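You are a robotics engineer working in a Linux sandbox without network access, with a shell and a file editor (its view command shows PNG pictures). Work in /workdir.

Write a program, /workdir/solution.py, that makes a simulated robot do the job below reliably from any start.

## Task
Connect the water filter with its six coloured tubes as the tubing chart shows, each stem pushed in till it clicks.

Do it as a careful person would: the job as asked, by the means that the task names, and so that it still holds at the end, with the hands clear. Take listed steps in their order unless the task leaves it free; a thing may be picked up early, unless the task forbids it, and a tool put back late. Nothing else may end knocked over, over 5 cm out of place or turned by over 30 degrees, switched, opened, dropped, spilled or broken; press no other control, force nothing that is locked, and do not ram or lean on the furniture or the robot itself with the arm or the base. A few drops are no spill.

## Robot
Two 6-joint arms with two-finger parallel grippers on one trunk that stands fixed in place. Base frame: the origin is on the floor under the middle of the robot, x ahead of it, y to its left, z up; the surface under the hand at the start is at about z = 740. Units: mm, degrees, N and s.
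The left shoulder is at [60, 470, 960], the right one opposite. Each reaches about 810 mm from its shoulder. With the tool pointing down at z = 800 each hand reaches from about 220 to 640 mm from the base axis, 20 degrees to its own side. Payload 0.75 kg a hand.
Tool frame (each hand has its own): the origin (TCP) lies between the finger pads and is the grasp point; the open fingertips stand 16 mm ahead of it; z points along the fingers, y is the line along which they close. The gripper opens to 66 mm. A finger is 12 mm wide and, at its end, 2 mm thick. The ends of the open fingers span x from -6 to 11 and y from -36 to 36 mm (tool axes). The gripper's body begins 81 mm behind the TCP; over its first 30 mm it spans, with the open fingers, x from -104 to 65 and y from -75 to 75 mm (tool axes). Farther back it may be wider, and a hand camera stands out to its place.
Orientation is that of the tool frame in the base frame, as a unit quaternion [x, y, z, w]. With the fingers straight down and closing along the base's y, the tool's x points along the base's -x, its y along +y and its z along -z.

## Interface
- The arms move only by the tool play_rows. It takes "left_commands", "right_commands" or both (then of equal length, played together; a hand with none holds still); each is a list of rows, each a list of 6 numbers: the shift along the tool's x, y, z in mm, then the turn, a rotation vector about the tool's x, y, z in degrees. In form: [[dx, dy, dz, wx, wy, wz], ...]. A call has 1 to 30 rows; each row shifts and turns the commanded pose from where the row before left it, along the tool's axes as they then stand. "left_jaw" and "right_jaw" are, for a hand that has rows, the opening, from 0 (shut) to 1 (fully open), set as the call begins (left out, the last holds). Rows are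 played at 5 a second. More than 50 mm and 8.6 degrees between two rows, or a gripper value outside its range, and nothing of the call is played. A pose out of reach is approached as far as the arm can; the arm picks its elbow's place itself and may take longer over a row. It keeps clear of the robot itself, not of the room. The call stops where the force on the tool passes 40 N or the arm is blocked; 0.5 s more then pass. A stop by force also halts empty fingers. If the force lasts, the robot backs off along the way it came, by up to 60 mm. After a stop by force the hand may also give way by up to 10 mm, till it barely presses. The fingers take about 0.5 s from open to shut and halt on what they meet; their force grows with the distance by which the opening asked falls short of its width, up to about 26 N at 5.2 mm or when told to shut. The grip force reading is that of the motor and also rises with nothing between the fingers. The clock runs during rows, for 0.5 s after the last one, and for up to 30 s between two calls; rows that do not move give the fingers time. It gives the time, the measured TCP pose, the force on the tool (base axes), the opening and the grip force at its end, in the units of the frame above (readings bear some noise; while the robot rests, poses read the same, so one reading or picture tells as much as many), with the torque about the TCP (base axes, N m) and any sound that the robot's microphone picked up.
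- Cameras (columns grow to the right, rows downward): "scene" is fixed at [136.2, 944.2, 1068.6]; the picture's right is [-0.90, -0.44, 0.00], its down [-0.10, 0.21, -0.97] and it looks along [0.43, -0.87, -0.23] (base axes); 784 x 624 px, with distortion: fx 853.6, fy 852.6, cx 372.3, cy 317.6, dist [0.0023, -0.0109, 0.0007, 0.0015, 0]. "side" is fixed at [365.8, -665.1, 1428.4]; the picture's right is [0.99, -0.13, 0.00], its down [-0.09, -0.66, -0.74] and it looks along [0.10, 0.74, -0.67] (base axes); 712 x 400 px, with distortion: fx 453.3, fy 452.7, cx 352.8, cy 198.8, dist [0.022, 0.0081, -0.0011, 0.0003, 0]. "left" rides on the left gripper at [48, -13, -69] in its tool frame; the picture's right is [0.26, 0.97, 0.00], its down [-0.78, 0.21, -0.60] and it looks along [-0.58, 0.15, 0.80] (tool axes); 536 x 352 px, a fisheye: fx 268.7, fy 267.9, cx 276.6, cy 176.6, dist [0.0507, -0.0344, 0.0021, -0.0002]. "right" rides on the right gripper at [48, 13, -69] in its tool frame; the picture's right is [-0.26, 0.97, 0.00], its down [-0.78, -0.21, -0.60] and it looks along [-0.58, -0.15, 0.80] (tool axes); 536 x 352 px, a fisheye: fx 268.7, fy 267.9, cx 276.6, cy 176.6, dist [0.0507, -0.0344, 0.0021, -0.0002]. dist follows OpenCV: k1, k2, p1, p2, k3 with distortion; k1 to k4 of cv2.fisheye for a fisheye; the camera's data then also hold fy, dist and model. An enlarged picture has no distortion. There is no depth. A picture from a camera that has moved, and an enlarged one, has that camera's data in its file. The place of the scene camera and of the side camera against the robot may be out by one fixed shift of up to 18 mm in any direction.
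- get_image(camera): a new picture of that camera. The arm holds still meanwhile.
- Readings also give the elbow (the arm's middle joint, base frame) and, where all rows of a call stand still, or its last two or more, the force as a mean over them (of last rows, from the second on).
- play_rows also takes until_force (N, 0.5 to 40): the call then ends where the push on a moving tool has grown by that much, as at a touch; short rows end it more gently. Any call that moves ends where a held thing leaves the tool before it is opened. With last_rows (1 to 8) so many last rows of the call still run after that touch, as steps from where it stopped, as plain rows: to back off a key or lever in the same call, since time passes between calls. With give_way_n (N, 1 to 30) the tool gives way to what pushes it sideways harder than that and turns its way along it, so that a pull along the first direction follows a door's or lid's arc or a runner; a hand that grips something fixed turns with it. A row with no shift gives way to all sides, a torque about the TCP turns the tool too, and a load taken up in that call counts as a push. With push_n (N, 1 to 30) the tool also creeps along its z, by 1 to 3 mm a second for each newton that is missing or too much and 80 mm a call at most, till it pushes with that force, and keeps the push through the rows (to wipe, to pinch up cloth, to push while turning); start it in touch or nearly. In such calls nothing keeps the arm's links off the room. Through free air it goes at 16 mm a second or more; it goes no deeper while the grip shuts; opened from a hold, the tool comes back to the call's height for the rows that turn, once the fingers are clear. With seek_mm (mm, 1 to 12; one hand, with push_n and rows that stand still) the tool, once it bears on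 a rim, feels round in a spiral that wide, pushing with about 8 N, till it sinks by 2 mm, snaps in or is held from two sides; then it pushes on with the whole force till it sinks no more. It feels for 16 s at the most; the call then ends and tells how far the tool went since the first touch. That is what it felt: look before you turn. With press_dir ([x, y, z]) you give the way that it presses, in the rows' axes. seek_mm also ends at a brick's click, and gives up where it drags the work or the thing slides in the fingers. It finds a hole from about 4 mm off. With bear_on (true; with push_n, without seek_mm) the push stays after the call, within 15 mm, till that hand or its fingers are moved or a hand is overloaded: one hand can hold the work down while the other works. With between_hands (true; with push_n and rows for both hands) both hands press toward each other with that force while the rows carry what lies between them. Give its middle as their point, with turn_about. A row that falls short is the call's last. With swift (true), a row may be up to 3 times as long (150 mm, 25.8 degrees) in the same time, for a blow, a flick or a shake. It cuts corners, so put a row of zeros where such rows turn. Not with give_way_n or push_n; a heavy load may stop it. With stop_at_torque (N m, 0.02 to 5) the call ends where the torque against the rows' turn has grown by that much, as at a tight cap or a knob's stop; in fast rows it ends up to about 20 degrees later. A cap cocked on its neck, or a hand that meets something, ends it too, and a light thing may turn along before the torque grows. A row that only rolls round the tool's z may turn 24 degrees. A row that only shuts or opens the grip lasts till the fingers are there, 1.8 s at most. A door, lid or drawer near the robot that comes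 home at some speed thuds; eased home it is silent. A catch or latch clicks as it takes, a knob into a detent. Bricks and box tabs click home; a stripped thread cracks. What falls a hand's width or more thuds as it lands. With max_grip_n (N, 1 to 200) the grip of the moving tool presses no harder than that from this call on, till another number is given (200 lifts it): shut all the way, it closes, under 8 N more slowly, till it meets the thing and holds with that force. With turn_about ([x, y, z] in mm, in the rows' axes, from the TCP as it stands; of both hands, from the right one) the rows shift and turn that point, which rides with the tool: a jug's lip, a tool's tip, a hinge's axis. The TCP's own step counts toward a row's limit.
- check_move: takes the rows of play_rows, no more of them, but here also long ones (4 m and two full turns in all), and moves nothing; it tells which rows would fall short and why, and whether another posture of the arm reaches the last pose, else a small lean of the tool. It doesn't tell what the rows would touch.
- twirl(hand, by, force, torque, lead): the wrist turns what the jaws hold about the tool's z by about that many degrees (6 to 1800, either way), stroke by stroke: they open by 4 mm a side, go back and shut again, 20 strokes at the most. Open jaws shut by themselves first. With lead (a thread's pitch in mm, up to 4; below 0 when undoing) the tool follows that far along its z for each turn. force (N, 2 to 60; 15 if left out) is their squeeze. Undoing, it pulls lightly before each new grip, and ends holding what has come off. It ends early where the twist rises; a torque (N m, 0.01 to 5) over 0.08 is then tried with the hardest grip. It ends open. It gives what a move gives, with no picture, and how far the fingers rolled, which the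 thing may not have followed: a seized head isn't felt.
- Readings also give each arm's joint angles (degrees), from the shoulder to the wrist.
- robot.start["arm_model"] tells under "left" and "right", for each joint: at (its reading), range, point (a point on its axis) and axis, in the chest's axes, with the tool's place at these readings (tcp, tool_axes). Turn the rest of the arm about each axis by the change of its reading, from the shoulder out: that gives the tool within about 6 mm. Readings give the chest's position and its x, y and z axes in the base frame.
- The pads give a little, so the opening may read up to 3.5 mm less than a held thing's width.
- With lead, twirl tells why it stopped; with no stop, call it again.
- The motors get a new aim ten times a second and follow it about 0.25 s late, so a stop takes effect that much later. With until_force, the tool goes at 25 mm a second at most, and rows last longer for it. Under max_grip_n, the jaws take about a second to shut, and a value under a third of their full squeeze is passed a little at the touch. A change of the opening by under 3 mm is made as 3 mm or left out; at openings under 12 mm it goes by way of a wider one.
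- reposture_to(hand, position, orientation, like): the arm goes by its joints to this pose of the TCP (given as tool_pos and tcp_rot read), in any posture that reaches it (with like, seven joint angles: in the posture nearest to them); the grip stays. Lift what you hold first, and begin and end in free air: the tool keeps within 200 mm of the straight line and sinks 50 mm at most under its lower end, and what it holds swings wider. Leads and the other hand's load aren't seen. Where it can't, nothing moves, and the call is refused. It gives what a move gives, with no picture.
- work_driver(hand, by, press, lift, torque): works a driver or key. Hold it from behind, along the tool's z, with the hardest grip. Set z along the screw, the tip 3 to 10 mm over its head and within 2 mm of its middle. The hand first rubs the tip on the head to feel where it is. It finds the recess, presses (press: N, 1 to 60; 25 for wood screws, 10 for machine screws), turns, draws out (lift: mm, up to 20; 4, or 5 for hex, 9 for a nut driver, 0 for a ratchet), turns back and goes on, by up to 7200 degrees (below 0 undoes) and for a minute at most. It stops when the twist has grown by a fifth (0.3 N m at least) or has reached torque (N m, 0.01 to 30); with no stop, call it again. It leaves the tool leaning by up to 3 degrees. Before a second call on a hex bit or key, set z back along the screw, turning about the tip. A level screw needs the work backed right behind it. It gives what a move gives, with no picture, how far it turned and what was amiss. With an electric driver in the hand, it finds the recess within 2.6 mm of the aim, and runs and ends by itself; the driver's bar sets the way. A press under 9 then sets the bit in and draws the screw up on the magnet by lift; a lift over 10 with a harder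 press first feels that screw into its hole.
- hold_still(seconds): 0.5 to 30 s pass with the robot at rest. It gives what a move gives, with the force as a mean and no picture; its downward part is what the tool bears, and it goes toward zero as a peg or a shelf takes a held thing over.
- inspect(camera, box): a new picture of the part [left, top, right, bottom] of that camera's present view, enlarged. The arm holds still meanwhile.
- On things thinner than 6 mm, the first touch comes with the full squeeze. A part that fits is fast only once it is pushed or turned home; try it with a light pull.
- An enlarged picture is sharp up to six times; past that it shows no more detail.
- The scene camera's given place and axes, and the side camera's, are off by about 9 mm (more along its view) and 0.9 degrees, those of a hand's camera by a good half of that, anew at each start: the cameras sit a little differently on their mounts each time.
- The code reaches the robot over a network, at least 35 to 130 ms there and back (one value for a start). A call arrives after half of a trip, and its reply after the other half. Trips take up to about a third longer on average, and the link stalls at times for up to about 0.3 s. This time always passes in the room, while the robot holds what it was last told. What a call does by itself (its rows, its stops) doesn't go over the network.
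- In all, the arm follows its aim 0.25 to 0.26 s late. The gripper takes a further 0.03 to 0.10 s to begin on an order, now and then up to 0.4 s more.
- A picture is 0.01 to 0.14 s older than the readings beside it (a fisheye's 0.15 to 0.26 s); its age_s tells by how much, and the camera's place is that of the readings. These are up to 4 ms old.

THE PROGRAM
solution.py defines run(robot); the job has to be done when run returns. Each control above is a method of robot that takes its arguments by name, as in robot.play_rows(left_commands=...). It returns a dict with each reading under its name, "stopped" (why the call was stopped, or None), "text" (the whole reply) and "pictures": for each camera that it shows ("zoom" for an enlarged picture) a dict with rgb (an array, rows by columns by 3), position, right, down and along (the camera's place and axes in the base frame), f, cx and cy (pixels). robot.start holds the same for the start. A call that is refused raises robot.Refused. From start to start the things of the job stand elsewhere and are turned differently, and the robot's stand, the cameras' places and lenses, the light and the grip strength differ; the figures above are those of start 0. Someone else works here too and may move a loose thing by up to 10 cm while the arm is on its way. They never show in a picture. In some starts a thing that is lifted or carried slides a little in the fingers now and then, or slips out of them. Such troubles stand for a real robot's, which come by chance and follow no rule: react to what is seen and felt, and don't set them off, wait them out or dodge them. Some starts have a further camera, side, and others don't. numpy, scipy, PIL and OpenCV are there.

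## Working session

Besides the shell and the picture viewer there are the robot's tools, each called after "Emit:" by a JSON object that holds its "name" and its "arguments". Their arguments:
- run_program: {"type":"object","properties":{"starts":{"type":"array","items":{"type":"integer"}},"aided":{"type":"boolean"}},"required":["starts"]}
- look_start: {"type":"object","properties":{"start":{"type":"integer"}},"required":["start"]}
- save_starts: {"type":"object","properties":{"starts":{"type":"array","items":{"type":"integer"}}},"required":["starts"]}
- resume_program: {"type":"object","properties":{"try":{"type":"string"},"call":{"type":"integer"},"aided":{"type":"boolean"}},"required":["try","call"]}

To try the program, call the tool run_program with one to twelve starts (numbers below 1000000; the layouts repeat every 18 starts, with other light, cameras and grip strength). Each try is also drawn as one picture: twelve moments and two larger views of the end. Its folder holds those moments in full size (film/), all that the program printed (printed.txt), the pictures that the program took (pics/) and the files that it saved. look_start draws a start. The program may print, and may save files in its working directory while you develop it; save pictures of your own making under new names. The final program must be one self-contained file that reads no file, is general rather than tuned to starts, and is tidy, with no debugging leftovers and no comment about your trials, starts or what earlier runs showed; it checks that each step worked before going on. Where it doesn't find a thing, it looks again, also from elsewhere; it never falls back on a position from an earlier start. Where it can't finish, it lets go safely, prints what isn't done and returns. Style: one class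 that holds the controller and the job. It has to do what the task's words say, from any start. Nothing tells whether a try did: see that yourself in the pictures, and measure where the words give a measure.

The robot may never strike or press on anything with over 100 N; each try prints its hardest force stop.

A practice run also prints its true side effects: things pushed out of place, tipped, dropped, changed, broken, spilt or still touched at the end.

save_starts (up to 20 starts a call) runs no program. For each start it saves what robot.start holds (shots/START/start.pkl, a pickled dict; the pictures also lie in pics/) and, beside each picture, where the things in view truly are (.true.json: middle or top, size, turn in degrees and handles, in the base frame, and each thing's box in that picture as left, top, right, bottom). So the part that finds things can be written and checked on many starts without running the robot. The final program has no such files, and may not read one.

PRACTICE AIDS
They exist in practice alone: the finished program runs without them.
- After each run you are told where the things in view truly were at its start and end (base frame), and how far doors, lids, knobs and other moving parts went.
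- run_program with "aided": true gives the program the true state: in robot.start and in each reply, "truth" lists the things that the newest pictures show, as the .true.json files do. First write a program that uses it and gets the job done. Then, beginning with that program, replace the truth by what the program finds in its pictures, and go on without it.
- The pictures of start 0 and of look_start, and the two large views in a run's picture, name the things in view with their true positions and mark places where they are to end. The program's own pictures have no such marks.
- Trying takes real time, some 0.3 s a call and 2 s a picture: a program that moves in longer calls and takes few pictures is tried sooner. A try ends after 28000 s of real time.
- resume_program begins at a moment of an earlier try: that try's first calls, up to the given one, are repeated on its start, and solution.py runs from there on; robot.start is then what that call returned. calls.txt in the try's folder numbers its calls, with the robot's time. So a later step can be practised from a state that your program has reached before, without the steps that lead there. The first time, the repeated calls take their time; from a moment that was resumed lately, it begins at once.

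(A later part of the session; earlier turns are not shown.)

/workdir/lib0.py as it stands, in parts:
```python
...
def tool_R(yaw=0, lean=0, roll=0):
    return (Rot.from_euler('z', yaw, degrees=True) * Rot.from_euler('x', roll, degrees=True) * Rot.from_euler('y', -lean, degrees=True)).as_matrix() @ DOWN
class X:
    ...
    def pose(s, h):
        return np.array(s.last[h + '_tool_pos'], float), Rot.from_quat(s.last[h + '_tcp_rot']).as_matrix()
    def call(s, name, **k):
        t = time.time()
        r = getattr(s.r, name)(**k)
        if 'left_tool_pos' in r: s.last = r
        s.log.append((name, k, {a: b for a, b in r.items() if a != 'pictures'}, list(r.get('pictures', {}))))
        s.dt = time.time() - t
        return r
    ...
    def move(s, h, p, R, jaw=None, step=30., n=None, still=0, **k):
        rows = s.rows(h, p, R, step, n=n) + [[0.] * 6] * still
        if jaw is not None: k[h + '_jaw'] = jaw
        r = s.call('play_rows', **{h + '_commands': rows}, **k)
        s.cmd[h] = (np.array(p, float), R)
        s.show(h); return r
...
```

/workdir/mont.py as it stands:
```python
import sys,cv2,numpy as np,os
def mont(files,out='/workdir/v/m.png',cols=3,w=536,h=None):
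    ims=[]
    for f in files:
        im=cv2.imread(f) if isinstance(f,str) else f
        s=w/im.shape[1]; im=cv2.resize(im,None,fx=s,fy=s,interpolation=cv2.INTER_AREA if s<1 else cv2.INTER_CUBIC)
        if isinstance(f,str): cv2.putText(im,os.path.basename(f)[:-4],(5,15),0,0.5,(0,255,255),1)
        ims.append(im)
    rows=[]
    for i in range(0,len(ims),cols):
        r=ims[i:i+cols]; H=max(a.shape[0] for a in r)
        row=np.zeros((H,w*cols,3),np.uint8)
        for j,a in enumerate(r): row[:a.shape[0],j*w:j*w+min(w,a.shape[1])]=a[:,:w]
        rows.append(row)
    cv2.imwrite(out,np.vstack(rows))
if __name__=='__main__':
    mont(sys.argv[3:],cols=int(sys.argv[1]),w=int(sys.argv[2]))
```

View /workdir/v/m.png

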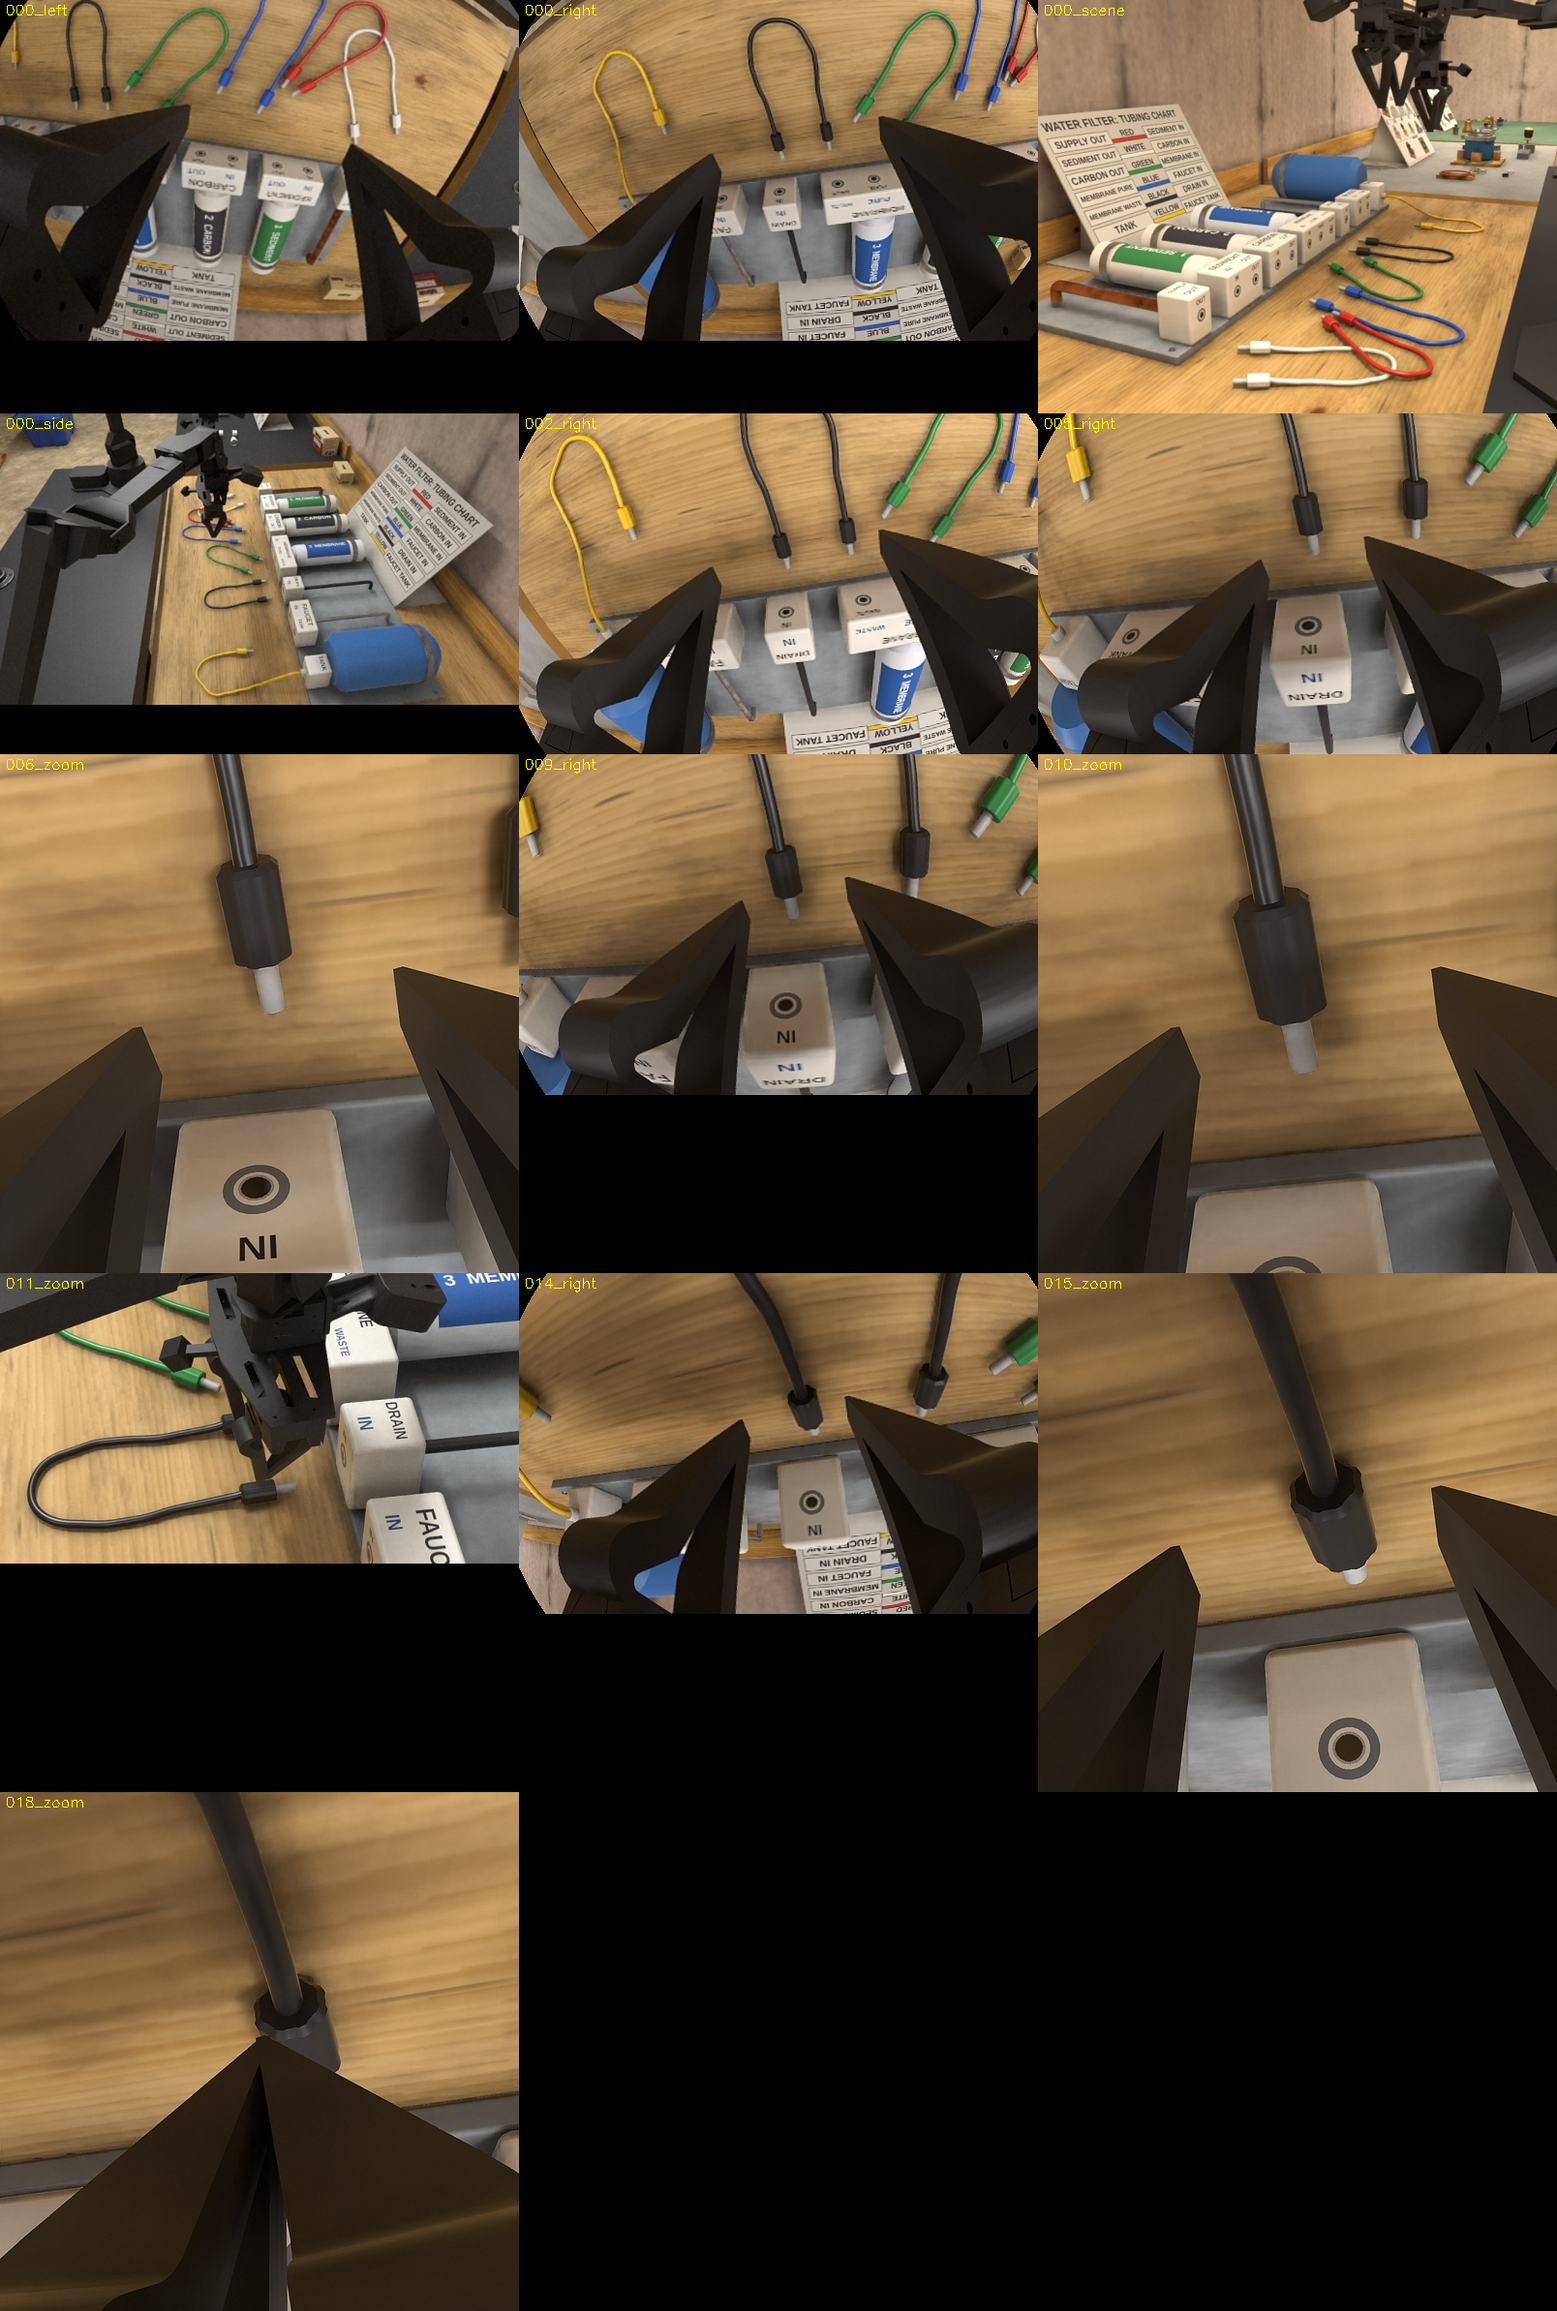

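```bash
cd /workdir; cat >> lib0.py <<'EOF'
class Kin:
    IDX = [0, 1, 3, 4, 5, 6]
    def __init__(s, m, chest):
        s.q0 = np.radians(np.array(m['at'])[s.IDX]); s.pt = np.array(m['point'])[s.IDX] + chest
        a = np.array(m['axis'])[s.IDX]; s.ax = a / np.linalg.norm(a, axis=1)[:, None]
        s.tcp = np.array(m['tcp']) + chest; s.R0 = Rot.from_matrix(np.array(m['tool_axes']).T).as_matrix()
    def fk(s, q):
        R = np.eye(3); t = np.zeros(3); A = []; P = []
        for i in range(6):
            A.append(R @ s.ax[i]); P.append(R @ s.pt[i] + t)
            Ri = Rot.from_rotvec(s.ax[i] * (q[i] - s.q0[i])).as_matrix()
            t = R @ (s.pt[i] - Ri @ s.pt[i]) + t; R = R @ Ri
        p = R @ s.tcp + t; A = np.array(A)
        return p, R @ s.R0, np.vstack([np.cross(A, p - np.array(P)).T, A.T])
    def ik(s, p, R, q):
        q = q.copy()
        for _ in range(30):
            p0, R0, J = s.fk(q)
            e = np.r_[p - p0, Rot.from_matrix(R @ R0.T).as_rotvec()]
            d = np.linalg.solve(J, e); q += d * min(1, 0.3 / (abs(d).max() + 1e-12))
            if abs(d).max() < 1e-7: break
        return q
EOF
cat lib0.py > solution.py; cat >> solution.py <<'EOF'
def run(robot):
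    x = X(robot); h = 'right'
    K = Kin(robot.start['arm_model'][h], np.array([0, 0, 960.]))
    D = []
    def rec(tag):
        r = x.last
        D.append((tag, x.cmd[h], x.pose(h), r[h + '_joint angles'], r[h + '_force'], r[h + '_torque'], r['t']))
    x.show = lambda h: None
    rec('start')
    x.move(h, [450, -77, 850], tool_R(0, 10)); rec('go')
    q = K.ik(*x.cmd[h], K.q0)
    for j in range(6):
        for sgn, n in ((1, 10), (-1, 20), (1, 10)):
            for i in range(n):
                q[j] += sgn * np.radians(0.3)
                p, R, _ = K.fk(q)
                x.move(h, p, R, n=1); rec(j)
    for i in range(4):
        x.call('hold_still', seconds=2); rec('hold')
    for i in range(4):
        x.move(h, *x.cmd[h], n=3); rec('zero')
    pickle.dump((D, robot.start['arm_model']), open('D.pkl', 'wb'))
EOF
```

```text
(no output)
```

Emit:
{"name": "run_program", "arguments": {"starts": [0]}}

```text
start 0: the program ran to its end; ended at 217 s after 249 calls; force stops 0; side effects: none; picture: runs/003_start0/film.png
truly, at the start (base frame, mm): red tube middle [316.0, 342.0, 746.0]; red stem plug middle [403.0, 299.0, 748.0], turned -134.0 degrees; red stem plug middle [390.0, 277.0, 748.0], turned -114.0 degrees; white tube middle [353.0, 393.0, 744.0]; white stem plug middle [422.0, 472.0, 747.0], turned -61.0 degrees; white stem plug middle [457.0, 405.0, 747.0], turned -64.0 degrees; green tube middle [376.0, 125.0, 744.0]; green stem plug middle [475.0, 94.0, 747.0], turned -127.0 degrees; green stem plug middle [434.0, 39.0, 747.0], turned -127.0 degrees; blue tube middle [318.0, 249.0, 744.0]; blue stem plug middle [436.0, 248.0, 747.0], turned -107.0 degrees; blue stem plug middle [416.0, 183.0, 747.0], turned -107.0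 degrees; black tube middle [372.0, -50.0, 744.0]; black stem plug middle [467.0, -9.0, 747.0], turned -86.0 degrees; black stem plug middle [472.0, -77.0, 747.0], turned -86.0 degrees; yellow tube middle [370.0, -295.0, 752.0]
truly, at the end (base frame, mm): red tube middle [316.0, 342.0, 746.0]; red stem plug middle [403.0, 299.0, 748.0], turned -134.0 degrees; red stem plug middle [390.0, 277.0, 748.0], turned -114.0 degrees; white tube middle [353.0, 393.0, 744.0]; white stem plug middle [422.0, 472.0, 747.0], turned -61.0 degrees; white stem plug middle [457.0, 405.0, 747.0], turned -64.0 degrees; green tube middle [376.0, 125.0, 744.0]; green stem plug middle [475.0, 94.0, 747.0], turned -127.0 degrees; green stem plug middle [434.0, 39.0, 747.0], turned -127.0 degrees; blue tube middle [318.0, 249.0, 744.0]; blue stem plug middle [436.0, 248.0, 747.0], turned -107.0 degrees; blue stem plug middle [416.0, 183.0, 747.0], turned -107.0 degrees; black tube middle [372.0, -50.0, 744.0]; black stem plug middle [467.0, -9.0, 747.0], turned -86.0 degrees; black stem plug middle [472.0, -77.0, 747.0], turned -86.0 degrees; yellow tube middle [370.0, -295.0, 752.0]
```

```bash
cd /workdir; python3 -c "import matplotlib; print(matplotlib.__version__)"; cat > an1.py <<'EOF'
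from lib0 import *
import cv2,sys
D,am=pickle.load(open(sys.argv[1],'rb'))
K=Kin(am['right'],np.array([0,0,960.]))
rows=[]
for tag,c,m,qj,F,T,t in D:
    qc=np.degrees(K.ik(*c,K.q0)); qm=np.degrees(K.ik(*m,K.q0)); qr=np.array(qj)[K.IDX]
    rows.append((tag,qc,qm,qr,F,T))
for r in rows[:2]+rows[-8:]: print(r[0],r[1],r[2]-r[1],r[3]-r[2],r[4],r[5])
for j in range(6):
    R=[r for r in rows if r[0]==j]
    print('joint',j)
    print(' cmd',np.array([r[1][j] for r in R])-R[0][1][j])
    print(' mea',np.array([r[2][j] for r in R])-R[0][1][j])
    print(' others ptp',np.ptp(np.array([r[2] for r in R]),axis=0))
EOF
python3 an1.py runs/003_start0/D.pkl
```

```text
start [56.16 36.68 49.28 -0.06 94.83 55.88] [0. 0. 0. 0. 0. 0.] [-0.06 -0.08  0.02  0.06 -0.03  0.02] [-0.3, -0.2, 0.4] [-0.03, 0.0, 0.02]
go [47.88 42.16 66.44 -8.14 64.9  50.87] [ 0.06 -0.84 -0.37  0.53  0.54 -0.13] [-0.05 -0.02 -0.07  0.01  0.06  0.06] [2.0, 1.2, 4.6] [-0.13, 0.21, -0.07]
hold [47.88 42.16 66.44 -8.14 64.9  50.87] [-0.05  0.11  0.04  0.36 -0.18 -0.05] [-0.03  0.03 -0.19 -0.02  0.18 -0.02] [1.8, 1.6, 0.3] [0.05, 0.07, -0.01]
hold [47.88 42.16 66.44 -8.14 64.9  50.87] [-0.06  0.1   0.07  0.36 -0.19 -0.06] [-0.02  0.04 -0.12 -0.02  0.19 -0.01] [1.2, 1.2, 0.5] [0.07, 0.03, -0.01]
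hold [47.88 42.16 66.44 -8.14 64.9  50.87] [-0.07  0.08  0.1   0.36 -0.21 -0.06] [-0.01  0.06 -0.15 -0.02  0.21 -0.01] [1.2, 0.4, 0.7] [0.05, 0.07, -0.03]
hold [47.88 42.16 66.44 -8.14 64.9  50.87] [-0.05  0.13  0.01  0.28 -0.07 -0.02] [-0.03  0.01 -0.06  0.06  0.07 -0.05] [1.0, 0.5, 0.3] [0.01, 0.03, -0.02]
zero [47.88 42.16 66.44 -8.14 64.9  50.87] [-0.05  0.13  0.01  0.28 -0.07 -0.02] [-0.03  0.01 -0.06  0.06  0.07 -0.05] [0.6, 0.3, 0.3] [0.04, 0.01, -0.02]
zero [47.88 42.16 66.44 -8.14 64.9  50.87] [-0.05  0.13  0.01  0.28 -0.07 -0.02] [-0.03  0.01 -0.06  0.06  0.07 -0.05] [0.8, 0.5, -0.3] [0.04, 0.08, 0.03]
zero [47.88 42.16 66.44 -8.14 64.9  50.87] [-0.05  0.13  0.01  0.28 -0.07 -0.02] [-0.03  0.01 -0.06  0.06  0.07 -0.05] [0.5, 0.8, -0.7] [0.03, 0.03, 0.02]
zero [47.88 42.16 66.44 -8.14 64.9  50.87] [-0.05  0.12  0.01  0.28 -0.06 -0.02] [-0.03  0.02 -0.05  0.06  0.06 -0.05] [-0.5, -0.2, -0.1] [0.02, 0.03, -0.02]
joint 0
 cmd [ 0.   0.3  0.6  0.9  1.2  1.5  1.8  2.1  2.4  2.7  2.4  2.1  1.8  1.5  1.2  0.9  0.6  0.3  0.  -0.3 -0.6 -0.9 -1.2 -1.5 -1.8 -2.1 -2.4 -2.7 -3.  -3.3 -3.  -2.7 -2.4 -2.1 -1.8 -1.5 -1.2 -0.9 -0.6
 -0.3]
 mea [-0.22  0.1   0.25  0.79  0.9   1.29  1.51  1.92  2.12  2.4   2.37  2.09  1.78  1.53  1.22  0.96  0.64  0.37 -0.04 -0.32 -0.56 -0.83 -1.29 -1.34 -1.73 -1.99 -2.3  -2.46 -2.8  -3.18 -3.17 -2.92 -2.62
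 -2.2  -1.99 -1.77 -1.5  -1.28 -0.83 -0.51]
 others ptp [5.58 0.67 0.41 0.66 0.69 0.66]
joint 1
 cmd [ 0.   0.3  0.6  0.9  1.2  1.5  1.8  2.1  2.4  2.7  2.4  2.1  1.8  1.5  1.2  0.9  0.6  0.3  0.  -0.3 -0.6 -0.9 -1.2 -1.5 -1.8 -2.1 -2.4 -2.7 -3.  -3.3 -3.  -2.7 -2.4 -2.1 -1.8 -1.5 -1.2 -0.9 -0.6
 -0.3]
 mea [-0.53 -0.42 -0.39  0.14  0.14  0.62  0.87  1.32  1.53  1.86  1.91  1.97  1.95  1.91  1.94  1.98  1.93  1.89  1.85  1.52  1.41  0.98  0.72  0.58  0.02 -0.15 -0.67 -0.75 -1.11 -1.34 -1.34 -1.32 -1.35
 -1.5  -1.49 -1.42 -1.5  -1.41 -1.37 -1.08]
 others ptp [0.21 3.48 0.75 0.42 0.98 0.38]
joint 2
 cmd [ 0.   0.3  0.6  0.9  1.2  1.5  1.8  2.1  2.4  2.7  2.4  2.1  1.8  1.5  1.2  0.9  0.6  0.3  0.  -0.3 -0.6 -0.9 -1.2 -1.5 -1.8 -2.1 -2.4 -2.7 -3.  -3.3 -3.  -2.7 -2.4 -2.1 -1.8 -1.5 -1.2 -0.9 -0.6
 -0.3]
 mea [-0.01 -0.15  0.42  0.73  0.67  1.25  1.42  1.64  1.92  2.35  2.41  2.21  1.73  1.67  1.14  1.06  0.67  0.16  0.1  -0.41 -0.7  -0.96 -1.16 -1.59 -1.91 -2.12 -2.57 -2.82 -2.83 -3.1  -3.18 -2.62 -2.49
 -2.27 -2.26 -1.81 -1.83 -0.82 -1.1  -0.86]
 others ptp [0.12 0.82 5.58 0.45 1.04 0.5 ]
joint 3
 cmd [ 0.   0.3  0.6  0.9  1.2  1.5  1.8  2.1  2.4  2.7  2.4  2.1  1.8  1.5  1.2  0.9  0.6  0.3  0.  -0.3 -0.6 -0.9 -1.2 -1.5 -1.8 -2.1 -2.4 -2.7 -3.  -3.3 -3.  -2.7 -2.4 -2.1 -1.8 -1.5 -1.2 -0.9 -0.6
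 -0.3]
 mea [ 0.16  0.67  0.69  1.32  1.31  1.74  2.27  2.27  2.88  2.88  2.88  2.35  2.35  1.81  1.82  1.38  0.95  0.95  0.5   0.16  0.16 -0.36 -0.89 -0.89 -1.05 -1.5  -2.03 -2.14 -2.48 -2.82 -2.69 -2.37 -2.39
 -1.96 -1.31 -1.21 -0.8  -0.82 -0.18 -0.18]
 others ptp [0.1  0.27 0.35 5.7  0.55 0.5 ]
joint 4
 cmd [ 0.   0.3  0.6  0.9  1.2  1.5  1.8  2.1  2.4  2.7  2.4  2.1  1.8  1.5  1.2  0.9  0.6  0.3  0.  -0.3 -0.6 -0.9 -1.2 -1.5 -1.8 -2.1 -2.4 -2.7 -3.  -3.3 -3.  -2.7 -2.4 -2.1 -1.8 -1.5 -1.2 -0.9 -0.6
 -0.3]
 mea [ 0.1   0.39  0.45  1.21  1.21  1.27  1.23  1.9   2.13  2.09  2.29  2.42  1.96  1.83  1.76  1.46  0.84  0.84  0.34  0.37 -0.48 -0.51 -0.48 -1.08 -1.2  -1.74 -1.73 -2.34 -2.36 -2.46 -2.88 -2.73 -2.53
 -2.68 -2.28 -1.32 -1.31 -0.78 -0.46 -0.48]
 others ptp [0.09 0.22 0.85 0.54 5.3  0.38]
joint 5
 cmd [ 0.   0.3  0.6  0.9  1.2  1.5  1.8  2.1  2.4  2.7  2.4  2.1  1.8  1.5  1.2  0.9  0.6  0.3  0.  -0.3 -0.6 -0.9 -1.2 -1.5 -1.8 -2.1 -2.4 -2.7 -3.  -3.3 -3.  -2.7 -2.4 -2.1 -1.8 -1.5 -1.2 -0.9 -0.6
 -0.3]
 mea [-0.39 -0.    0.46  0.79  0.8   1.07  1.41  1.71  2.06  2.42  2.41  2.17  1.81  1.34  1.13  1.22  0.87  0.35  0.28  0.04 -0.43 -0.91 -1.19 -1.13 -1.62 -1.79 -2.23 -2.56 -2.92 -2.92 -3.15 -3.14 -2.68
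 -2.26 -2.26 -1.68 -1.33 -1.33 -0.79 -0.44]
 others ptp [0.1  0.16 0.44 0.43 0.73 5.57]Traceback (most recent call last):
  File "<string>", line 1, in <module>
    import matplotlib; print(matplotlib.__version__)
    ^^^^^^^^^^^^^^^^^
ModuleNotFoundError: No module named 'matplotlib'
```

```bash
cd /workdir; cat > an2.py <<'EOF'
from lib0 import *
import cv2,sys
D,am=pickle.load(open(sys.argv[1],'rb'))
K=Kin(am['right'],np.array([0,0,960.]))
for tag,c,m,qj,F,T,t in [d for d in D if d[0]==5][:22]+[d for d in D if d[0]==1][:30:2]:
    qc=np.degrees(K.ik(*c,K.q0)); qm=np.degrees(K.ik(*m,K.q0)); qr=np.array(qj)[K.IDX]
    J=K.fk(np.radians(qm))[2]; tau=J[:3].T@np.array(F)/1000+J[3:].T@np.array(T)
    print(tag,m[0]-c[0],qm-qc,tau)
EOF
python3 an2.py runs/003_start0/D.pkl
```

```text
5 [ 0.4  1.  -0.6] [-0.08  0.14 -0.15  0.35 -0.18 -0.39] [ 0.6  -1.26 -2.63  0.01 -1.59  0.01]
5 [-0.8 -0.3 -0.8] [-0.05  0.08 -0.03  0.28  0.2  -0.3 ] [-0.46  1.77  3.6  -0.07  2.11 -0.07]
5 [-0.7 -0.3 -0.7] [-0.05  0.11 -0.1   0.26  0.27 -0.14] [-0.59  1.34  3.55  0.06  2.24  0.01]
5 [-0.5 -0.3 -0.5] [-0.05  0.14 -0.2   0.24  0.36 -0.11] [-0.16  0.54  0.74  0.08  0.34 -0.01]
5 [-0.5 -0.2 -0.5] [-0.05  0.15 -0.23  0.24  0.38 -0.4 ] [-0.37  0.15  0.52 -0.02  0.33 -0.  ]
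5 [-0.9  0.5 -0.7] [-0.05  0.16 -0.22  0.48  0.27 -0.43] [ 0.78 -0.68 -1.48  0.04 -0.79 -0.1 ]
5 [-0.8   0.51 -0.7 ] [-0.05  0.19 -0.27  0.46  0.32 -0.39] [-0.55  0.87  2.47 -0.02  1.6  -0.02]
5 [-0.7   0.51 -0.6 ] [-0.08  0.15 -0.22  0.52  0.23 -0.39] [-0.53  0.84  2.22  0.03  1.39  0.04]
5 [-0.6   0.61 -0.5 ] [-0.07  0.19 -0.31  0.5   0.31 -0.34] [0.18 1.26 2.6  0.25 1.52 0.03]
5 [-0.6   0.61 -0.5 ] [-0.06  0.21 -0.34  0.49  0.35 -0.28] [-0.17 -0.38 -0.58  0.   -0.31  0.02]
5 [-0.6   0.51 -0.5 ] [-0.07  0.19 -0.31  0.49  0.33  0.01] [-0.24 -0.64 -0.7  -0.08 -0.29  0.  ]
5 [-0.5   0.61 -0.6 ] [-0.07  0.22 -0.34  0.5   0.32  0.07] [ 0.86 -1.21 -2.13  0.18 -1.13  0.03]
5 [-0.5   0.51 -0.7 ] [-0.09  0.19 -0.27  0.52  0.25  0.01] [-0.16 -1.18 -2.13 -0.14 -1.09  0.06]
5 [-0.5  0.5 -0.7] [-0.1   0.17 -0.23  0.54  0.21 -0.16] [-0.01  0.42  1.26  0.06  0.95  0.01]
5 [-0.4  0.5 -0.7] [-0.08  0.24 -0.36  0.48  0.34 -0.07] [0.08 0.68 1.71 0.13 1.13 0.01]
5 [-0.4  0.6 -0.6] [-0.04  0.2  -0.29  0.38  0.25  0.32] [-0.21  1.62  2.65  0.13  1.54  0.04]
5 [-0.5  0.5 -0.7] [-0.05  0.16 -0.2   0.39  0.17  0.27] [ 0.27 -1.7  -2.36 -0.04 -1.07  0.02]
5 [-0.5  0.5 -0.8] [-0.09  0.08 -0.03  0.5  -0.04  0.05] [ 0.06 -0.56 -1.77 -0.06 -1.05  0.04]
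5 [-0.5  0.5 -0.9] [-0.06  0.15 -0.13  0.43  0.08  0.28] [-0.42 -0.75 -0.84 -0.18 -0.24  0.03]
5 [-0.5  0.5 -0.9] [-0.07  0.14 -0.11  0.44  0.06  0.34] [-0.46 -0.72 -0.91 -0.19 -0.3   0.03]
5 [-0.5  0.5 -1. ] [-0.08  0.12 -0.07  0.47 -0.01  0.17] [ 0.46 -1.46 -2.03  0.02 -0.91  0.03]
5 [-0.4  0.6 -1.1] [-0.09  0.14 -0.08  0.49 -0.04 -0.01] [ 0.53 -1.69 -2.54  0.02 -1.23  0.  ]
1 [1.09 0.63 4.59] [-0.16 -0.53  0.09  0.35 -0.22 -0.17] [-0.26 -1.83 -1.91 -0.34 -0.67 -0.06]
1 [1.6  1.73 9.17] [-0.09 -0.99  0.07  0.26 -0.24 -0.06] [-0.03 -2.4  -1.87 -0.06 -0.37  0.03]
1 [1.46 1.58 9.04] [-0.07 -1.06  0.23  0.18 -0.34  0.16] [-0.04 -1.46 -0.44 -0.07  0.43 -0.  ]
1 [0.95 1.07 7.79] [-0.05 -0.93  0.21  0.16 -0.15  0.1 ] [-0.04 -1.02  0.77 -0.01  1.24 -0.03]
1 [0.29 2.   7.83] [-0.   -0.87  0.07  0.37 -0.03  0.21] [ 0.03 -0.42  2.02  0.14  1.86  0.04]
1 [-0.61  0.5   4.23] [ 0.01 -0.49  0.05  0.25  0.25 -0.08] [ 0.02  0.86  3.03  0.12  2.17 -0.03]
1 [-1.05  0.17 -0.31] [ 0.05  0.15 -0.24  0.17  0.44 -0.03] [-0.09  1.47  3.06  0.22  1.79  0.04]
1 [-1.24 -0.22 -5.76] [ 0.01  0.74 -0.29  0.23  0.25  0.03] [ 0.26  1.02 -0.03 -0.02 -0.4  -0.05]
1 [ -2.3   -1.27 -11.23] [-0.01  1.33 -0.33  0.33  0.37 -0.04] [ 0.03  1.7  -0.    0.05 -0.8   0.01]
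1 [ -3.51  -2.07 -16.61] [-0.03  1.85 -0.28  0.51  0.38 -0.02] [ 0.34  1.34 -1.58  0.01 -1.95 -0.01]
1 [ -3.58  -2.12 -18.3 ] [ 0.04  2.01 -0.24  0.3   0.33  0.11] [-0.21  2.08 -0.52  0.02 -1.49  0.03]
1 [ -3.41  -1.83 -17.4 ] [-0.    1.92 -0.27  0.45  0.37 -0.03] [ 0.32  1.12 -1.99 -0.05 -2.   -0.01]
1 [ -2.8   -2.1  -16.32] [ 0.    1.82 -0.3   0.25  0.46 -0.01] [ 0.37  1.14 -2.23 -0.02 -2.34 -0.02]
1 [ -1.85  -1.51 -15.14] [ 0.02  1.73 -0.33  0.09  0.31  0.15] [ 0.77  0.38 -3.99 -0.02 -3.35 -0.04]
1 [ -2.66  -2.19 -17.68] [ 0.01  1.89 -0.16  0.17  0.33  0.09] [ 0.67  1.49 -1.25  0.11 -1.6  -0.02]
```

```bash
cd /workdir; cat lib0.py > solution.py; cat >> solution.py <<'EOF'
def run(robot):
    x = X(robot); h = 'right'
    K = Kin(robot.start['arm_model'][h], np.array([0, 0, 960.]))
    D = []
    def rec(tag):
        r = x.last
        D.append((tag, x.cmd[h], x.pose(h), r[h + '_joint angles'], r[h + '_force'], r[h + '_torque'], r['t']))
        qc = np.degrees(K.ik(*x.cmd[h], K.q0)); qr = np.array(r[h + '_joint angles'])[K.IDX]
        J = K.fk(np.radians(qr))[2]; tau = J[:3].T @ np.array(r[h + '_force']) / 1000 + J[3:].T @ np.array(r[h + '_torque'])
        print(tag, x.pose(h)[0], 'e', qr - qc, 'F', r[h + '_force'], 'tau', tau, r['stopped'])
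    x.show = lambda h: None
    x.move(h, [480, -80, 850], tool_R(0, 0), jaw=0); rec('go')
    x.move(h, [490, -80, 780], tool_R(0, 0), still=3); rec('go')
    for i in range(22):
        x.move(h, [500 + 3 * i, -80, 780], tool_R(0, 0), n=1, still=3); rec(i)
        if i % 4 == 0:
            x.call('inspect', camera=h, box=[150, 80, 400, 330])
        if x.last['stopped'] or abs(x.last[h + '_force'][0]) > 30: break
    x.call('inspect', camera='side', box=[300, 180, 420, 280])
    x.move(h, [490, -80, 780], tool_R(0, 0), still=3); rec('back')
    r = x.move(h, [550, -80, 780], tool_R(0, 0), step=4, until_force=10); rec('until'); print(r['text'])
    x.move(h, *x.cmd[h], n=3); rec('zero')
    r = x.call('play_rows', right_commands=[[0] * 6] * 20, push_n=15, press_dir=[-1, 0, 0]); rec('push'); print(r['text'])
    x.move(h, *x.cmd[h], n=3); rec('zero')
    pickle.dump((D, robot.start['arm_model']), open('D.pkl', 'wb'))
EOF
```

```text
(no output)
```

Emit:
{"name": "run_program", "arguments": {"starts": [0], "aided": true}}

```text
start 0: the program ran to its end; ended at 18 s after 15 calls; force stops 1, the hardest at 40 N; side effects: none; picture: runs/004_start0/film.png
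truly, at the start (base frame, mm): red tube middle [316.0, 342.0, 746.0]; red stem plug middle [403.0, 299.0, 748.0], turned -134.0 degrees; red stem plug middle [390.0, 277.0, 748.0], turned -114.0 degrees; white tube middle [353.0, 393.0, 744.0]; white stem plug middle [422.0, 472.0, 747.0], turned -61.0 degrees; white stem plug middle [457.0, 405.0, 747.0], turned -64.0 degrees; green tube middle [376.0, 125.0, 744.0]; green stem plug middle [475.0, 94.0, 747.0], turned -127.0 degrees; green stem plug middle [434.0, 39.0, 747.0], turned -127.0 degrees; blue tube middle [318.0, 249.0, 744.0]; blue stem plug middle [436.0, 248.0, 747.0], turned -107.0 degrees; blue stem plug middle [416.0, 183.0, 747.0], turned -107.0 degrees; black tube middle [372.0, -50.0, 744.0]; black stem plug middle [467.0, -9.0, 747.0], turned -86.0 degrees; black stem plug middle [472.0, -77.0, 747.0], turned -86.0 degrees; yellow tube middle [370.0, -295.0, 752.0]
truly, at the end (base frame, mm): red tube middle [316.0, 342.0, 746.0]; red stem plug middle [403.0, 299.0, 748.0], turned -134.0 degrees; red stem plug middle [390.0, 277.0, 748.0], turned -114.0 degrees; white tube middle [353.0, 393.0, 744.0]; white stem plug middle [422.0, 472.0, 747.0], turned -61.0 degrees; white stem plug middle [457.0, 405.0, 747.0], turned -64.0 degrees; green tube middle [376.0, 125.0, 744.0]; green stem plug middle [475.0, 94.0, 747.0], turned -127.0 degrees; green stem plug middle [434.0, 39.0, 747.0], turned -127.0 degrees; blue tube middle [318.0, 249.0, 744.0]; blue stem plug middle [436.0, 248.0, 747.0], turned -107.0 degrees; blue stem plug middle [416.0, 183.0, 747.0], turned -107.0 degrees; black tube middle [370.0, -50.0, 744.0]; black stem plug middle [467.0, -9.0, 747.0], turned -86.0 degrees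; black stem plug middle [468.0, -78.0, 747.0], turned -86.0 degrees; yellow tube middle [370.0, -295.0, 752.0]
on the tool changed by as much as was asked; the commanded pose now lies on the row's line, as far along as the tool got
t: 13.7
left_tool_pos: [348.6, 230.6, 1042.9]
left_tcp_rot: [0.0, 1.0, 0.004, -0.004]
left_force: [-0.3, 0.2, 0.0]
left_torque: [-0.01, 0.0, 0.0]
left_gripper_width: 66.0
left_gripper_force: 0.0
left_joint angles: [39.7, 3.5, 0.0, 89.0, 0.1, 88.1, 39.6]
left_elbow: [120.0, 420.1, 1256.1]
right_tool_pos: [483.7, -77.7, 781.9]
right_tcp_rot: [0.009, 1.0, -0.003, -0.011]
right_force: [8.8, 8.3, 1.3]
right_torque: [-0.24, 0.19, 0.01]
right_gripper_width: 0.0
right_gripper_force: 0.1
right_joint angles: [42.6, 60.7, 0.0, 43.4, 0.7, 77.1, 43.4]
right_elbow: [274.1, -273.0, 1054.8]
right joints allow a turn about the tool's z of: [130.0, -210.0]
chest position: [-0.0, 0.1, 959.9]
chest axes: [[1.0, 0.0, 0.0], [0.0, 1.0, 0.0], [0.0, 0.0, 1.0]]
stops so far: 1, the hardest at 40 N
stopped in row 3 (right hand): the force on the tool changed by as much as was asked; the commanded pose now lies on the row's line, as far along as the tool got
zero [483.4 -77.8 781.4] e [  4.09 -19.96  39.73   0.67 -18.6    4.93] F [7.6, 6.7, 1.0] tau [-0.14 -2.12 -2.79 -0.03 -1.76 -0.01] None
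push [502.3 -73.3 786.1] e [  2.99 -10.06  19.03   1.07  -6.6    4.93] F [-30.7, -20.4, 8.5] tau [2.57 0.35 4.51 0.7  6.39 0.57] None
t: 16.8
left_tool_pos: [348.6, 230.6, 1042.9]
left_tcp_rot: [0.0, 1.0, 0.004, -0.004]
left_force: [1.4, 0.4, 0.4]
left_mean force: [0.48, -0.53, 0.06]
left_torque: [0.03, 0.03, -0.03]
left_gripper_width: 66.0
left_gripper_force: 0.0
left_joint angles: [39.7, 3.5, 0.0, 89.0, 0.1, 88.1, 39.6]
left_elbow: [120.0, 420.1, 1256.1]
right_tool_pos: [502.3, -73.3, 786.1]
right_tcp_rot: [0.017, 1.0, -0.008, -0.021]
right_force: [-30.7, -20.4, 8.5]
right_mean force: [-20.17, -15.5, 4.87]
right_torque: [0.35, -0.96, -0.57]
right_gripper_width: 2.0
right_gripper_force: 4.8
right_joint angles: [41.5, 70.6, 0.0, 22.8, 1.1, 89.0, 43.4]
right_elbow: [286.9, -269.1, 1003.2]
right hand out of reach, approached as far as the arm can: row 6 (row 6: joint 2 at its end (1 is at the shoulder); short by 0.0 mm and 0.0 degrees)
right joints allow a turn about the tool's z of: [130.0, -210.0]
chest position: [-0.5, -0.1, 959.9]
chest axes: [[1.0, 0.0, 0.0006], [0.0, 1.0, 0.0002], [-0.0006, -0.0002, 1.0]]
stops so far: 1, the hardest at 40 N
zero [502.3 -73.3 786.1] e [ 2.99 -9.96 18.93  1.07 -6.6   4.93] F [-28.6, -19.0, 8.8] tau [ 2.36 -0.26  3.87  0.55  5.89  0.57] None
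```

```bash
cd /workdir; grep -v "^left\|^chest\|elbow" runs/004*/printed.txt
```

```text
go [477.8 -79.4 855.8] e [ 0.12 -0.39 -0.34  0.17  1.    0.28] F [-15.0, -15.2, 0.4] tau [-0.5   2.24  5.2  -0.23  4.51  0.01] None
go [488.6 -77.7 787.4] e [ 0.1  -0.87  0.34  0.27  0.21  0.25] F [-9.5, -7.2, 3.4] tau [0.61 0.39 2.57 0.11 2.68 0.02] None
0 [499.5 -77.7 785.9] e [ 0.15 -0.56  0.01  0.37  0.11  0.21] F [-18.7, -16.2, 1.8] tau [ 0.23  2.98  5.62  0.01  4.67 -0.  ] None
1 [501.8 -77.8 785.8] e [ 0.14 -0.97  0.75  0.37 -0.31  0.2 ] F [-19.0, -15.4, 2.5] tau [0.64 2.47 5.23 0.12 4.58 0.02] None
2 [502.3 -77.3 785.9] e [ 0.23 -0.86  0.53  0.47  0.3   0.39] F [-24.2, -19.2, 3.7] tau [0.87 2.71 6.18 0.19 5.7  0.13] None
3 [502.4 -77.2 786. ] e [ 0.43 -1.14  1.1   0.57  0.51  0.98] F [-28.2, -21.0, 6.7] tau [1.48 1.43 5.97 0.38 6.31 0.3 ] None
4 [499.2 -76.2 779.8] e [ 0.81 -1.14  2.41  0.87  0.2   1.77] F [13.7, 14.9, 2.2] tau [ 1.06 -4.85 -5.54  0.14 -3.93  0.1 ] stopped in row 3 (right hand): the force on the tool passed its limit at 40 N (the readings are from after the stop); the commanded pose is now the measured one
back [477.4 -80.7 770.6] e [0.6  0.23 1.34 0.67 0.61 1.45] F [20.0, 17.6, -5.1] tau [-0.45 -1.85 -5.86 -0.07 -5.08 -0.  ] None
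until [483.7 -77.7 781.9] e [  4.09 -19.96  39.63   0.67 -18.5    4.93] F [8.8, 8.3, 1.3] tau [ 0.07 -2.6  -3.37 -0.01 -2.11 -0.01] stopped in row 3 (right hand): the force on the tool changed by as much as was asked; the commanded pose now lies on the row's line, as far along as the tool got
t: 13.7
right_tool_pos: [483.7, -77.7, 781.9]
right_tcp_rot: [0.009, 1.0, -0.003, -0.011]
right_force: [8.8, 8.3, 1.3]
right_torque: [-0.24, 0.19, 0.01]
right_gripper_width: 0.0
right_gripper_force: 0.1
right_joint angles: [42.6, 60.7, 0.0, 43.4, 0.7, 77.1, 43.4]
right joints allow a turn about the tool's z of: [130.0, -210.0]
stops so far: 1, the hardest at 40 N
stopped in row 3 (right hand): the force on the tool changed by as much as was asked; the commanded pose now lies on the row's line, as far along as the tool got
zero [483.4 -77.8 781.4] e [  4.09 -19.96  39.73   0.67 -18.6    4.93] F [7.6, 6.7, 1.0] tau [-0.14 -2.12 -2.79 -0.03 -1.76 -0.01] None
push [502.3 -73.3 786.1] e [  2.99 -10.06  19.03   1.07  -6.6    4.93] F [-30.7, -20.4, 8.5] tau [2.57 0.35 4.51 0.7  6.39 0.57] None
t: 16.8
right_tool_pos: [502.3, -73.3, 786.1]
right_tcp_rot: [0.017, 1.0, -0.008, -0.021]
right_force: [-30.7, -20.4, 8.5]
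right_mean force: [-20.17, -15.5, 4.87]
right_torque: [0.35, -0.96, -0.57]
right_gripper_width: 2.0
right_gripper_force: 4.8
right_joint angles: [41.5, 70.6, 0.0, 22.8, 1.1, 89.0, 43.4]
right hand out of reach, approached as far as the arm can: row 6 (row 6: joint 2 at its end (1 is at the shoulder); short by 0.0 mm and 0.0 degrees)
right joints allow a turn about the tool's z of: [130.0, -210.0]
stops so far: 1, the hardest at 40 N
zero [502.3 -73.3 786.1] e [ 2.99 -9.96 18.93  1.07 -6.6   4.93] F [-28.6, -19.0, 8.8] tau [ 2.36 -0.26  3.87  0.55  5.89  0.57] None
```

```bash
cd /workdir; cat >> lib0.py <<'EOF'
def goto(x, h, p, R, **k):
    rows = x.rows(h, p, R, 40., 7.)
    assert len(rows) <= 28
    return x.move(h, p, R, step=40., still=2, **k)
EOF
cat lib0.py > solution.py; cat >> solution.py <<'EOF'
def run(robot):
    x = X(robot)
    x.show = lambda h: None
    P = []
    def shot(h, box=None):
        r = x.call('inspect', camera=h, box=box) if box else x.call('get_image', camera=h)
        p = list(r['pictures'].values())[0]
        P.append(dict(cam=h, pic=p, read={k: v for k, v in x.last.items() if k not in ('pictures', 'truth')}, truth=r.get('truth'), cmd=dict(x.cmd)))
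    for h, s in (('right', -1), ('left', 1)):
        o = 'left' if h == 'right' else 'right'
        goto(x, o, [330, -s * 450, 1000], tool_R(0, 0))
        for y in ([-300, -200, -100, 0] if h == 'right' else [450, 350, 250, 150, 50]):
            for xx, z, lean, yaw in ((400, 930, 10, 0), (420, 850, 30, 0), (470, 800, 35, 0), (420, 830, 20, 25), (420, 830, 20, -25)):
                goto(x, h, [xx, y, z], tool_R(yaw, lean)); shot(h); shot(h, [130, 20, 410, 300])
            goto(x, h, [400, y, 900], tool_R(0, 20))
    goto(x, 'left', [330, 450, 1000], tool_R(0, 0))
    for b in ([0, 300, 330, 600], [200, 250, 500, 500], [350, 200, 650, 450]): shot('scene', b)
    for b in ([250, 50, 450, 200], [250, 130, 480, 300], [250, 230, 500, 400]): shot('side', b)
    pickle.dump((P, robot.start['arm_model'], robot.start['truth']), open('P.pkl', 'wb'))
EOF
```

```text
(no output)
```

Emit:
{"name": "run_program", "arguments": {"starts": [0], "aided": true}}

```text
start 0: the program ran to its end; ended at 128 s after 153 calls; force stops 0; side effects: none; picture: runs/005_start0/film.png
truly, at the start (base frame, mm): red tube middle [316.0, 342.0, 746.0]; red stem plug middle [403.0, 299.0, 748.0], turned -134.0 degrees; red stem plug middle [390.0, 277.0, 748.0], turned -114.0 degrees; white tube middle [353.0, 393.0, 744.0]; white stem plug middle [422.0, 472.0, 747.0], turned -61.0 degrees; white stem plug middle [457.0, 405.0, 747.0], turned -64.0 degrees; green tube middle [376.0, 125.0, 744.0]; green stem plug middle [475.0, 94.0, 747.0], turned -127.0 degrees; green stem plug middle [434.0, 39.0, 747.0], turned -127.0 degrees; blue tube middle [318.0, 249.0, 744.0]; blue stem plug middle [436.0, 248.0, 747.0], turned -107.0 degrees; blue stem plug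 middle [416.0, 183.0, 747.0], turned -107.0 degrees; black tube middle [372.0, -50.0, 744.0]; black stem plug middle [467.0, -9.0, 747.0], turned -86.0 degrees; black stem plug middle [472.0, -77.0, 747.0], turned -86.0 degrees; yellow tube middle [370.0, -295.0, 752.0]
truly, at the end (base frame, mm): red tube middle [316.0, 342.0, 746.0]; red stem plug middle [403.0, 299.0, 748.0], turned -134.0 degrees; red stem plug middle [390.0, 277.0, 748.0], turned -114.0 degrees; white tube middle [353.0, 393.0, 744.0]; white stem plug middle [422.0, 472.0, 747.0], turned -61.0 degrees; white stem plug middle [457.0, 405.0, 747.0], turned -64.0 degrees; green tube middle [376.0, 125.0, 744.0]; green stem plug middle [475.0, 94.0, 747.0], turned -127.0 degrees; green stem plug middle [434.0, 39.0, 747.0], turned -127.0 degrees; blue tube middle [318.0, 249.0, 744.0]; blue stem plug middle [436.0, 248.0, 747.0], turned -107.0 degrees; blue stem plug middle [416.0, 183.0, 747.0], turned -107.0 degrees; black tube middle [372.0, -50.0, 744.0]; black stem plug middle [467.0, -9.0, 747.0], turned -86.0 degrees; black stem plug middle [472.0, -77.0, 747.0], turned -86.0 degrees; yellow tube middle [370.0, -295.0, 752.0]
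```

```bash
cd /workdir; cat runs/005*/printed.txt | head; python3 -c "
import pickle,cv2
from mont import mont
P,am,tr=pickle.load(open('runs/005_start0/P.pkl','rb'))
print(len(P)); print(P[21]['truth'])
mont([P[i]['pic']['rgb'][...,::-1].copy() for i in (20,22,24,21,23,25,90,91,94)],cols=3,w=536)
"
```

```text
96
[{'name': 'red tube', 'centre': [316.0, 342.0, 746.0], 'corners': [[255.0, 359.0, 744.0], [372.0, 284.0, 748.0], [390.0, 312.0, 749.0], [291.0, 392.0, 749.0]], 'top_z': 750.0}, {'name': 'red stem plug', 'centre': [403.0, 299.0, 748.0], 'size': [15.0, 15.0, 40.0], 'yaw': -134.0, 'tilt': 86, 'foot_top_z': [738.0, 757.0]}, {'name': 'red stem plug', 'centre': [390.0, 277.0, 748.0], 'size': [15.0, 15.0, 40.0], 'yaw': -114.0, 'tilt': 90, 'foot_top_z': [740.0, 755.0]}, {'name': 'white tube', 'centre': [353.0, 393.0, 744.0], 'corners': [[293.0, 391.0, 743.0], [315.0, 346.0, 743.0], [440.0, 397.0, 747.0], [406.0, 463.0, 747.0]], 'top_z': 747.0}, {'name': 'white stem plug', 'centre': [422.0, 472.0, 747.0], 'size': [15.0, 15.0, 40.0], 'yaw': -61.0, 'tilt': 90, 'foot_top_z': [740.0, 755.0]}, {'name': 'white stem plug', 'centre': [457.0, 405.0, 747.0], 'size': [15.0, 15.0, 40.0], 'yaw': -64.0, 'tilt': 90, 'foot_top_z': [740.0, 755.0]}, {'name': 'green tube', 'centre': [376.0, 125.0, 744.0], 'corners': [[317.0, 138.0, 743.0], [419.0, 51.0, 747.0], [460.0, 105.0, 747.0], [348.0, 177.0, 743.0]], 'top_z': 747.0}, {'name': 'green stem plug', 'centre': [475.0, 94.0, 747.0], 'size': [15.0, 15.0, 40.0], 'yaw': -127.0, 'tilt': 90, 'foot_top_z': [740.0, 755.0]}, {'name': 'green stem plug', 'centre': [434.0, 39.0, 747.0], 'size': [15.0, 15.0, 40.0], 'yaw': -127.0, 'tilt': 90, 'foot_top_z': [740.0, 755.0]}, {'name': 'blue tube', 'centre': [318.0, 249.0, 744.0], 'corners': [[242.0, 245.0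, 743.0], [398.0, 189.0, 747.0], [418.0, 254.0, 747.0], [260.0, 292.0, 743.0]], 'top_z': 747.0}, {'name': 'blue stem plug', 'centre': [436.0, 248.0, 747.0], 'size': [15.0, 15.0, 40.0], 'yaw': -107.0, 'tilt': 90, 'foot_top_z': [740.0, 755.0]}, {'name': 'blue stem plug', 'centre': [416.0, 183.0, 747.0], 'size': [15.0, 15.0, 40.0], 'yaw': -107.0, 'tilt': 90, 'foot_top_z': [740.0, 755.0]}, {'name': 'black tube', 'centre': [372.0, -50.0, 744.0], 'corners': [[316.0, -29.0, 743.0], [318.0, -79.0, 743.0], [453.0, -79.0, 747.0], [448.0, -11.0, 747.0]], 'top_z': 747.0}, {'name': 'black stem plug', 'centre': [467.0, -9.0, 747.0], 'size': [15.0, 15.0, 40.0], 'yaw': -86.0, 'tilt': 90, 'foot_top_z': [740.0, 755.0]}, {'name': 'black stem plug', 'centre': [472.0, -77.0, 747.0], 'size': [15.0, 15.0, 40.0], 'yaw': -86.0, 'tilt': 90, 'foot_top_z': [740.0, 755.0]}, {'name': 'yellow tube', 'centre': [370.0, -295.0, 752.0], 'corners': [[297.0, -246.0, 743.0], [311.0, -321.0, 743.0], [512.0, -325.0, 785.0], [512.0, -325.0, 785.0]], 'top_z': 786.0}]
```

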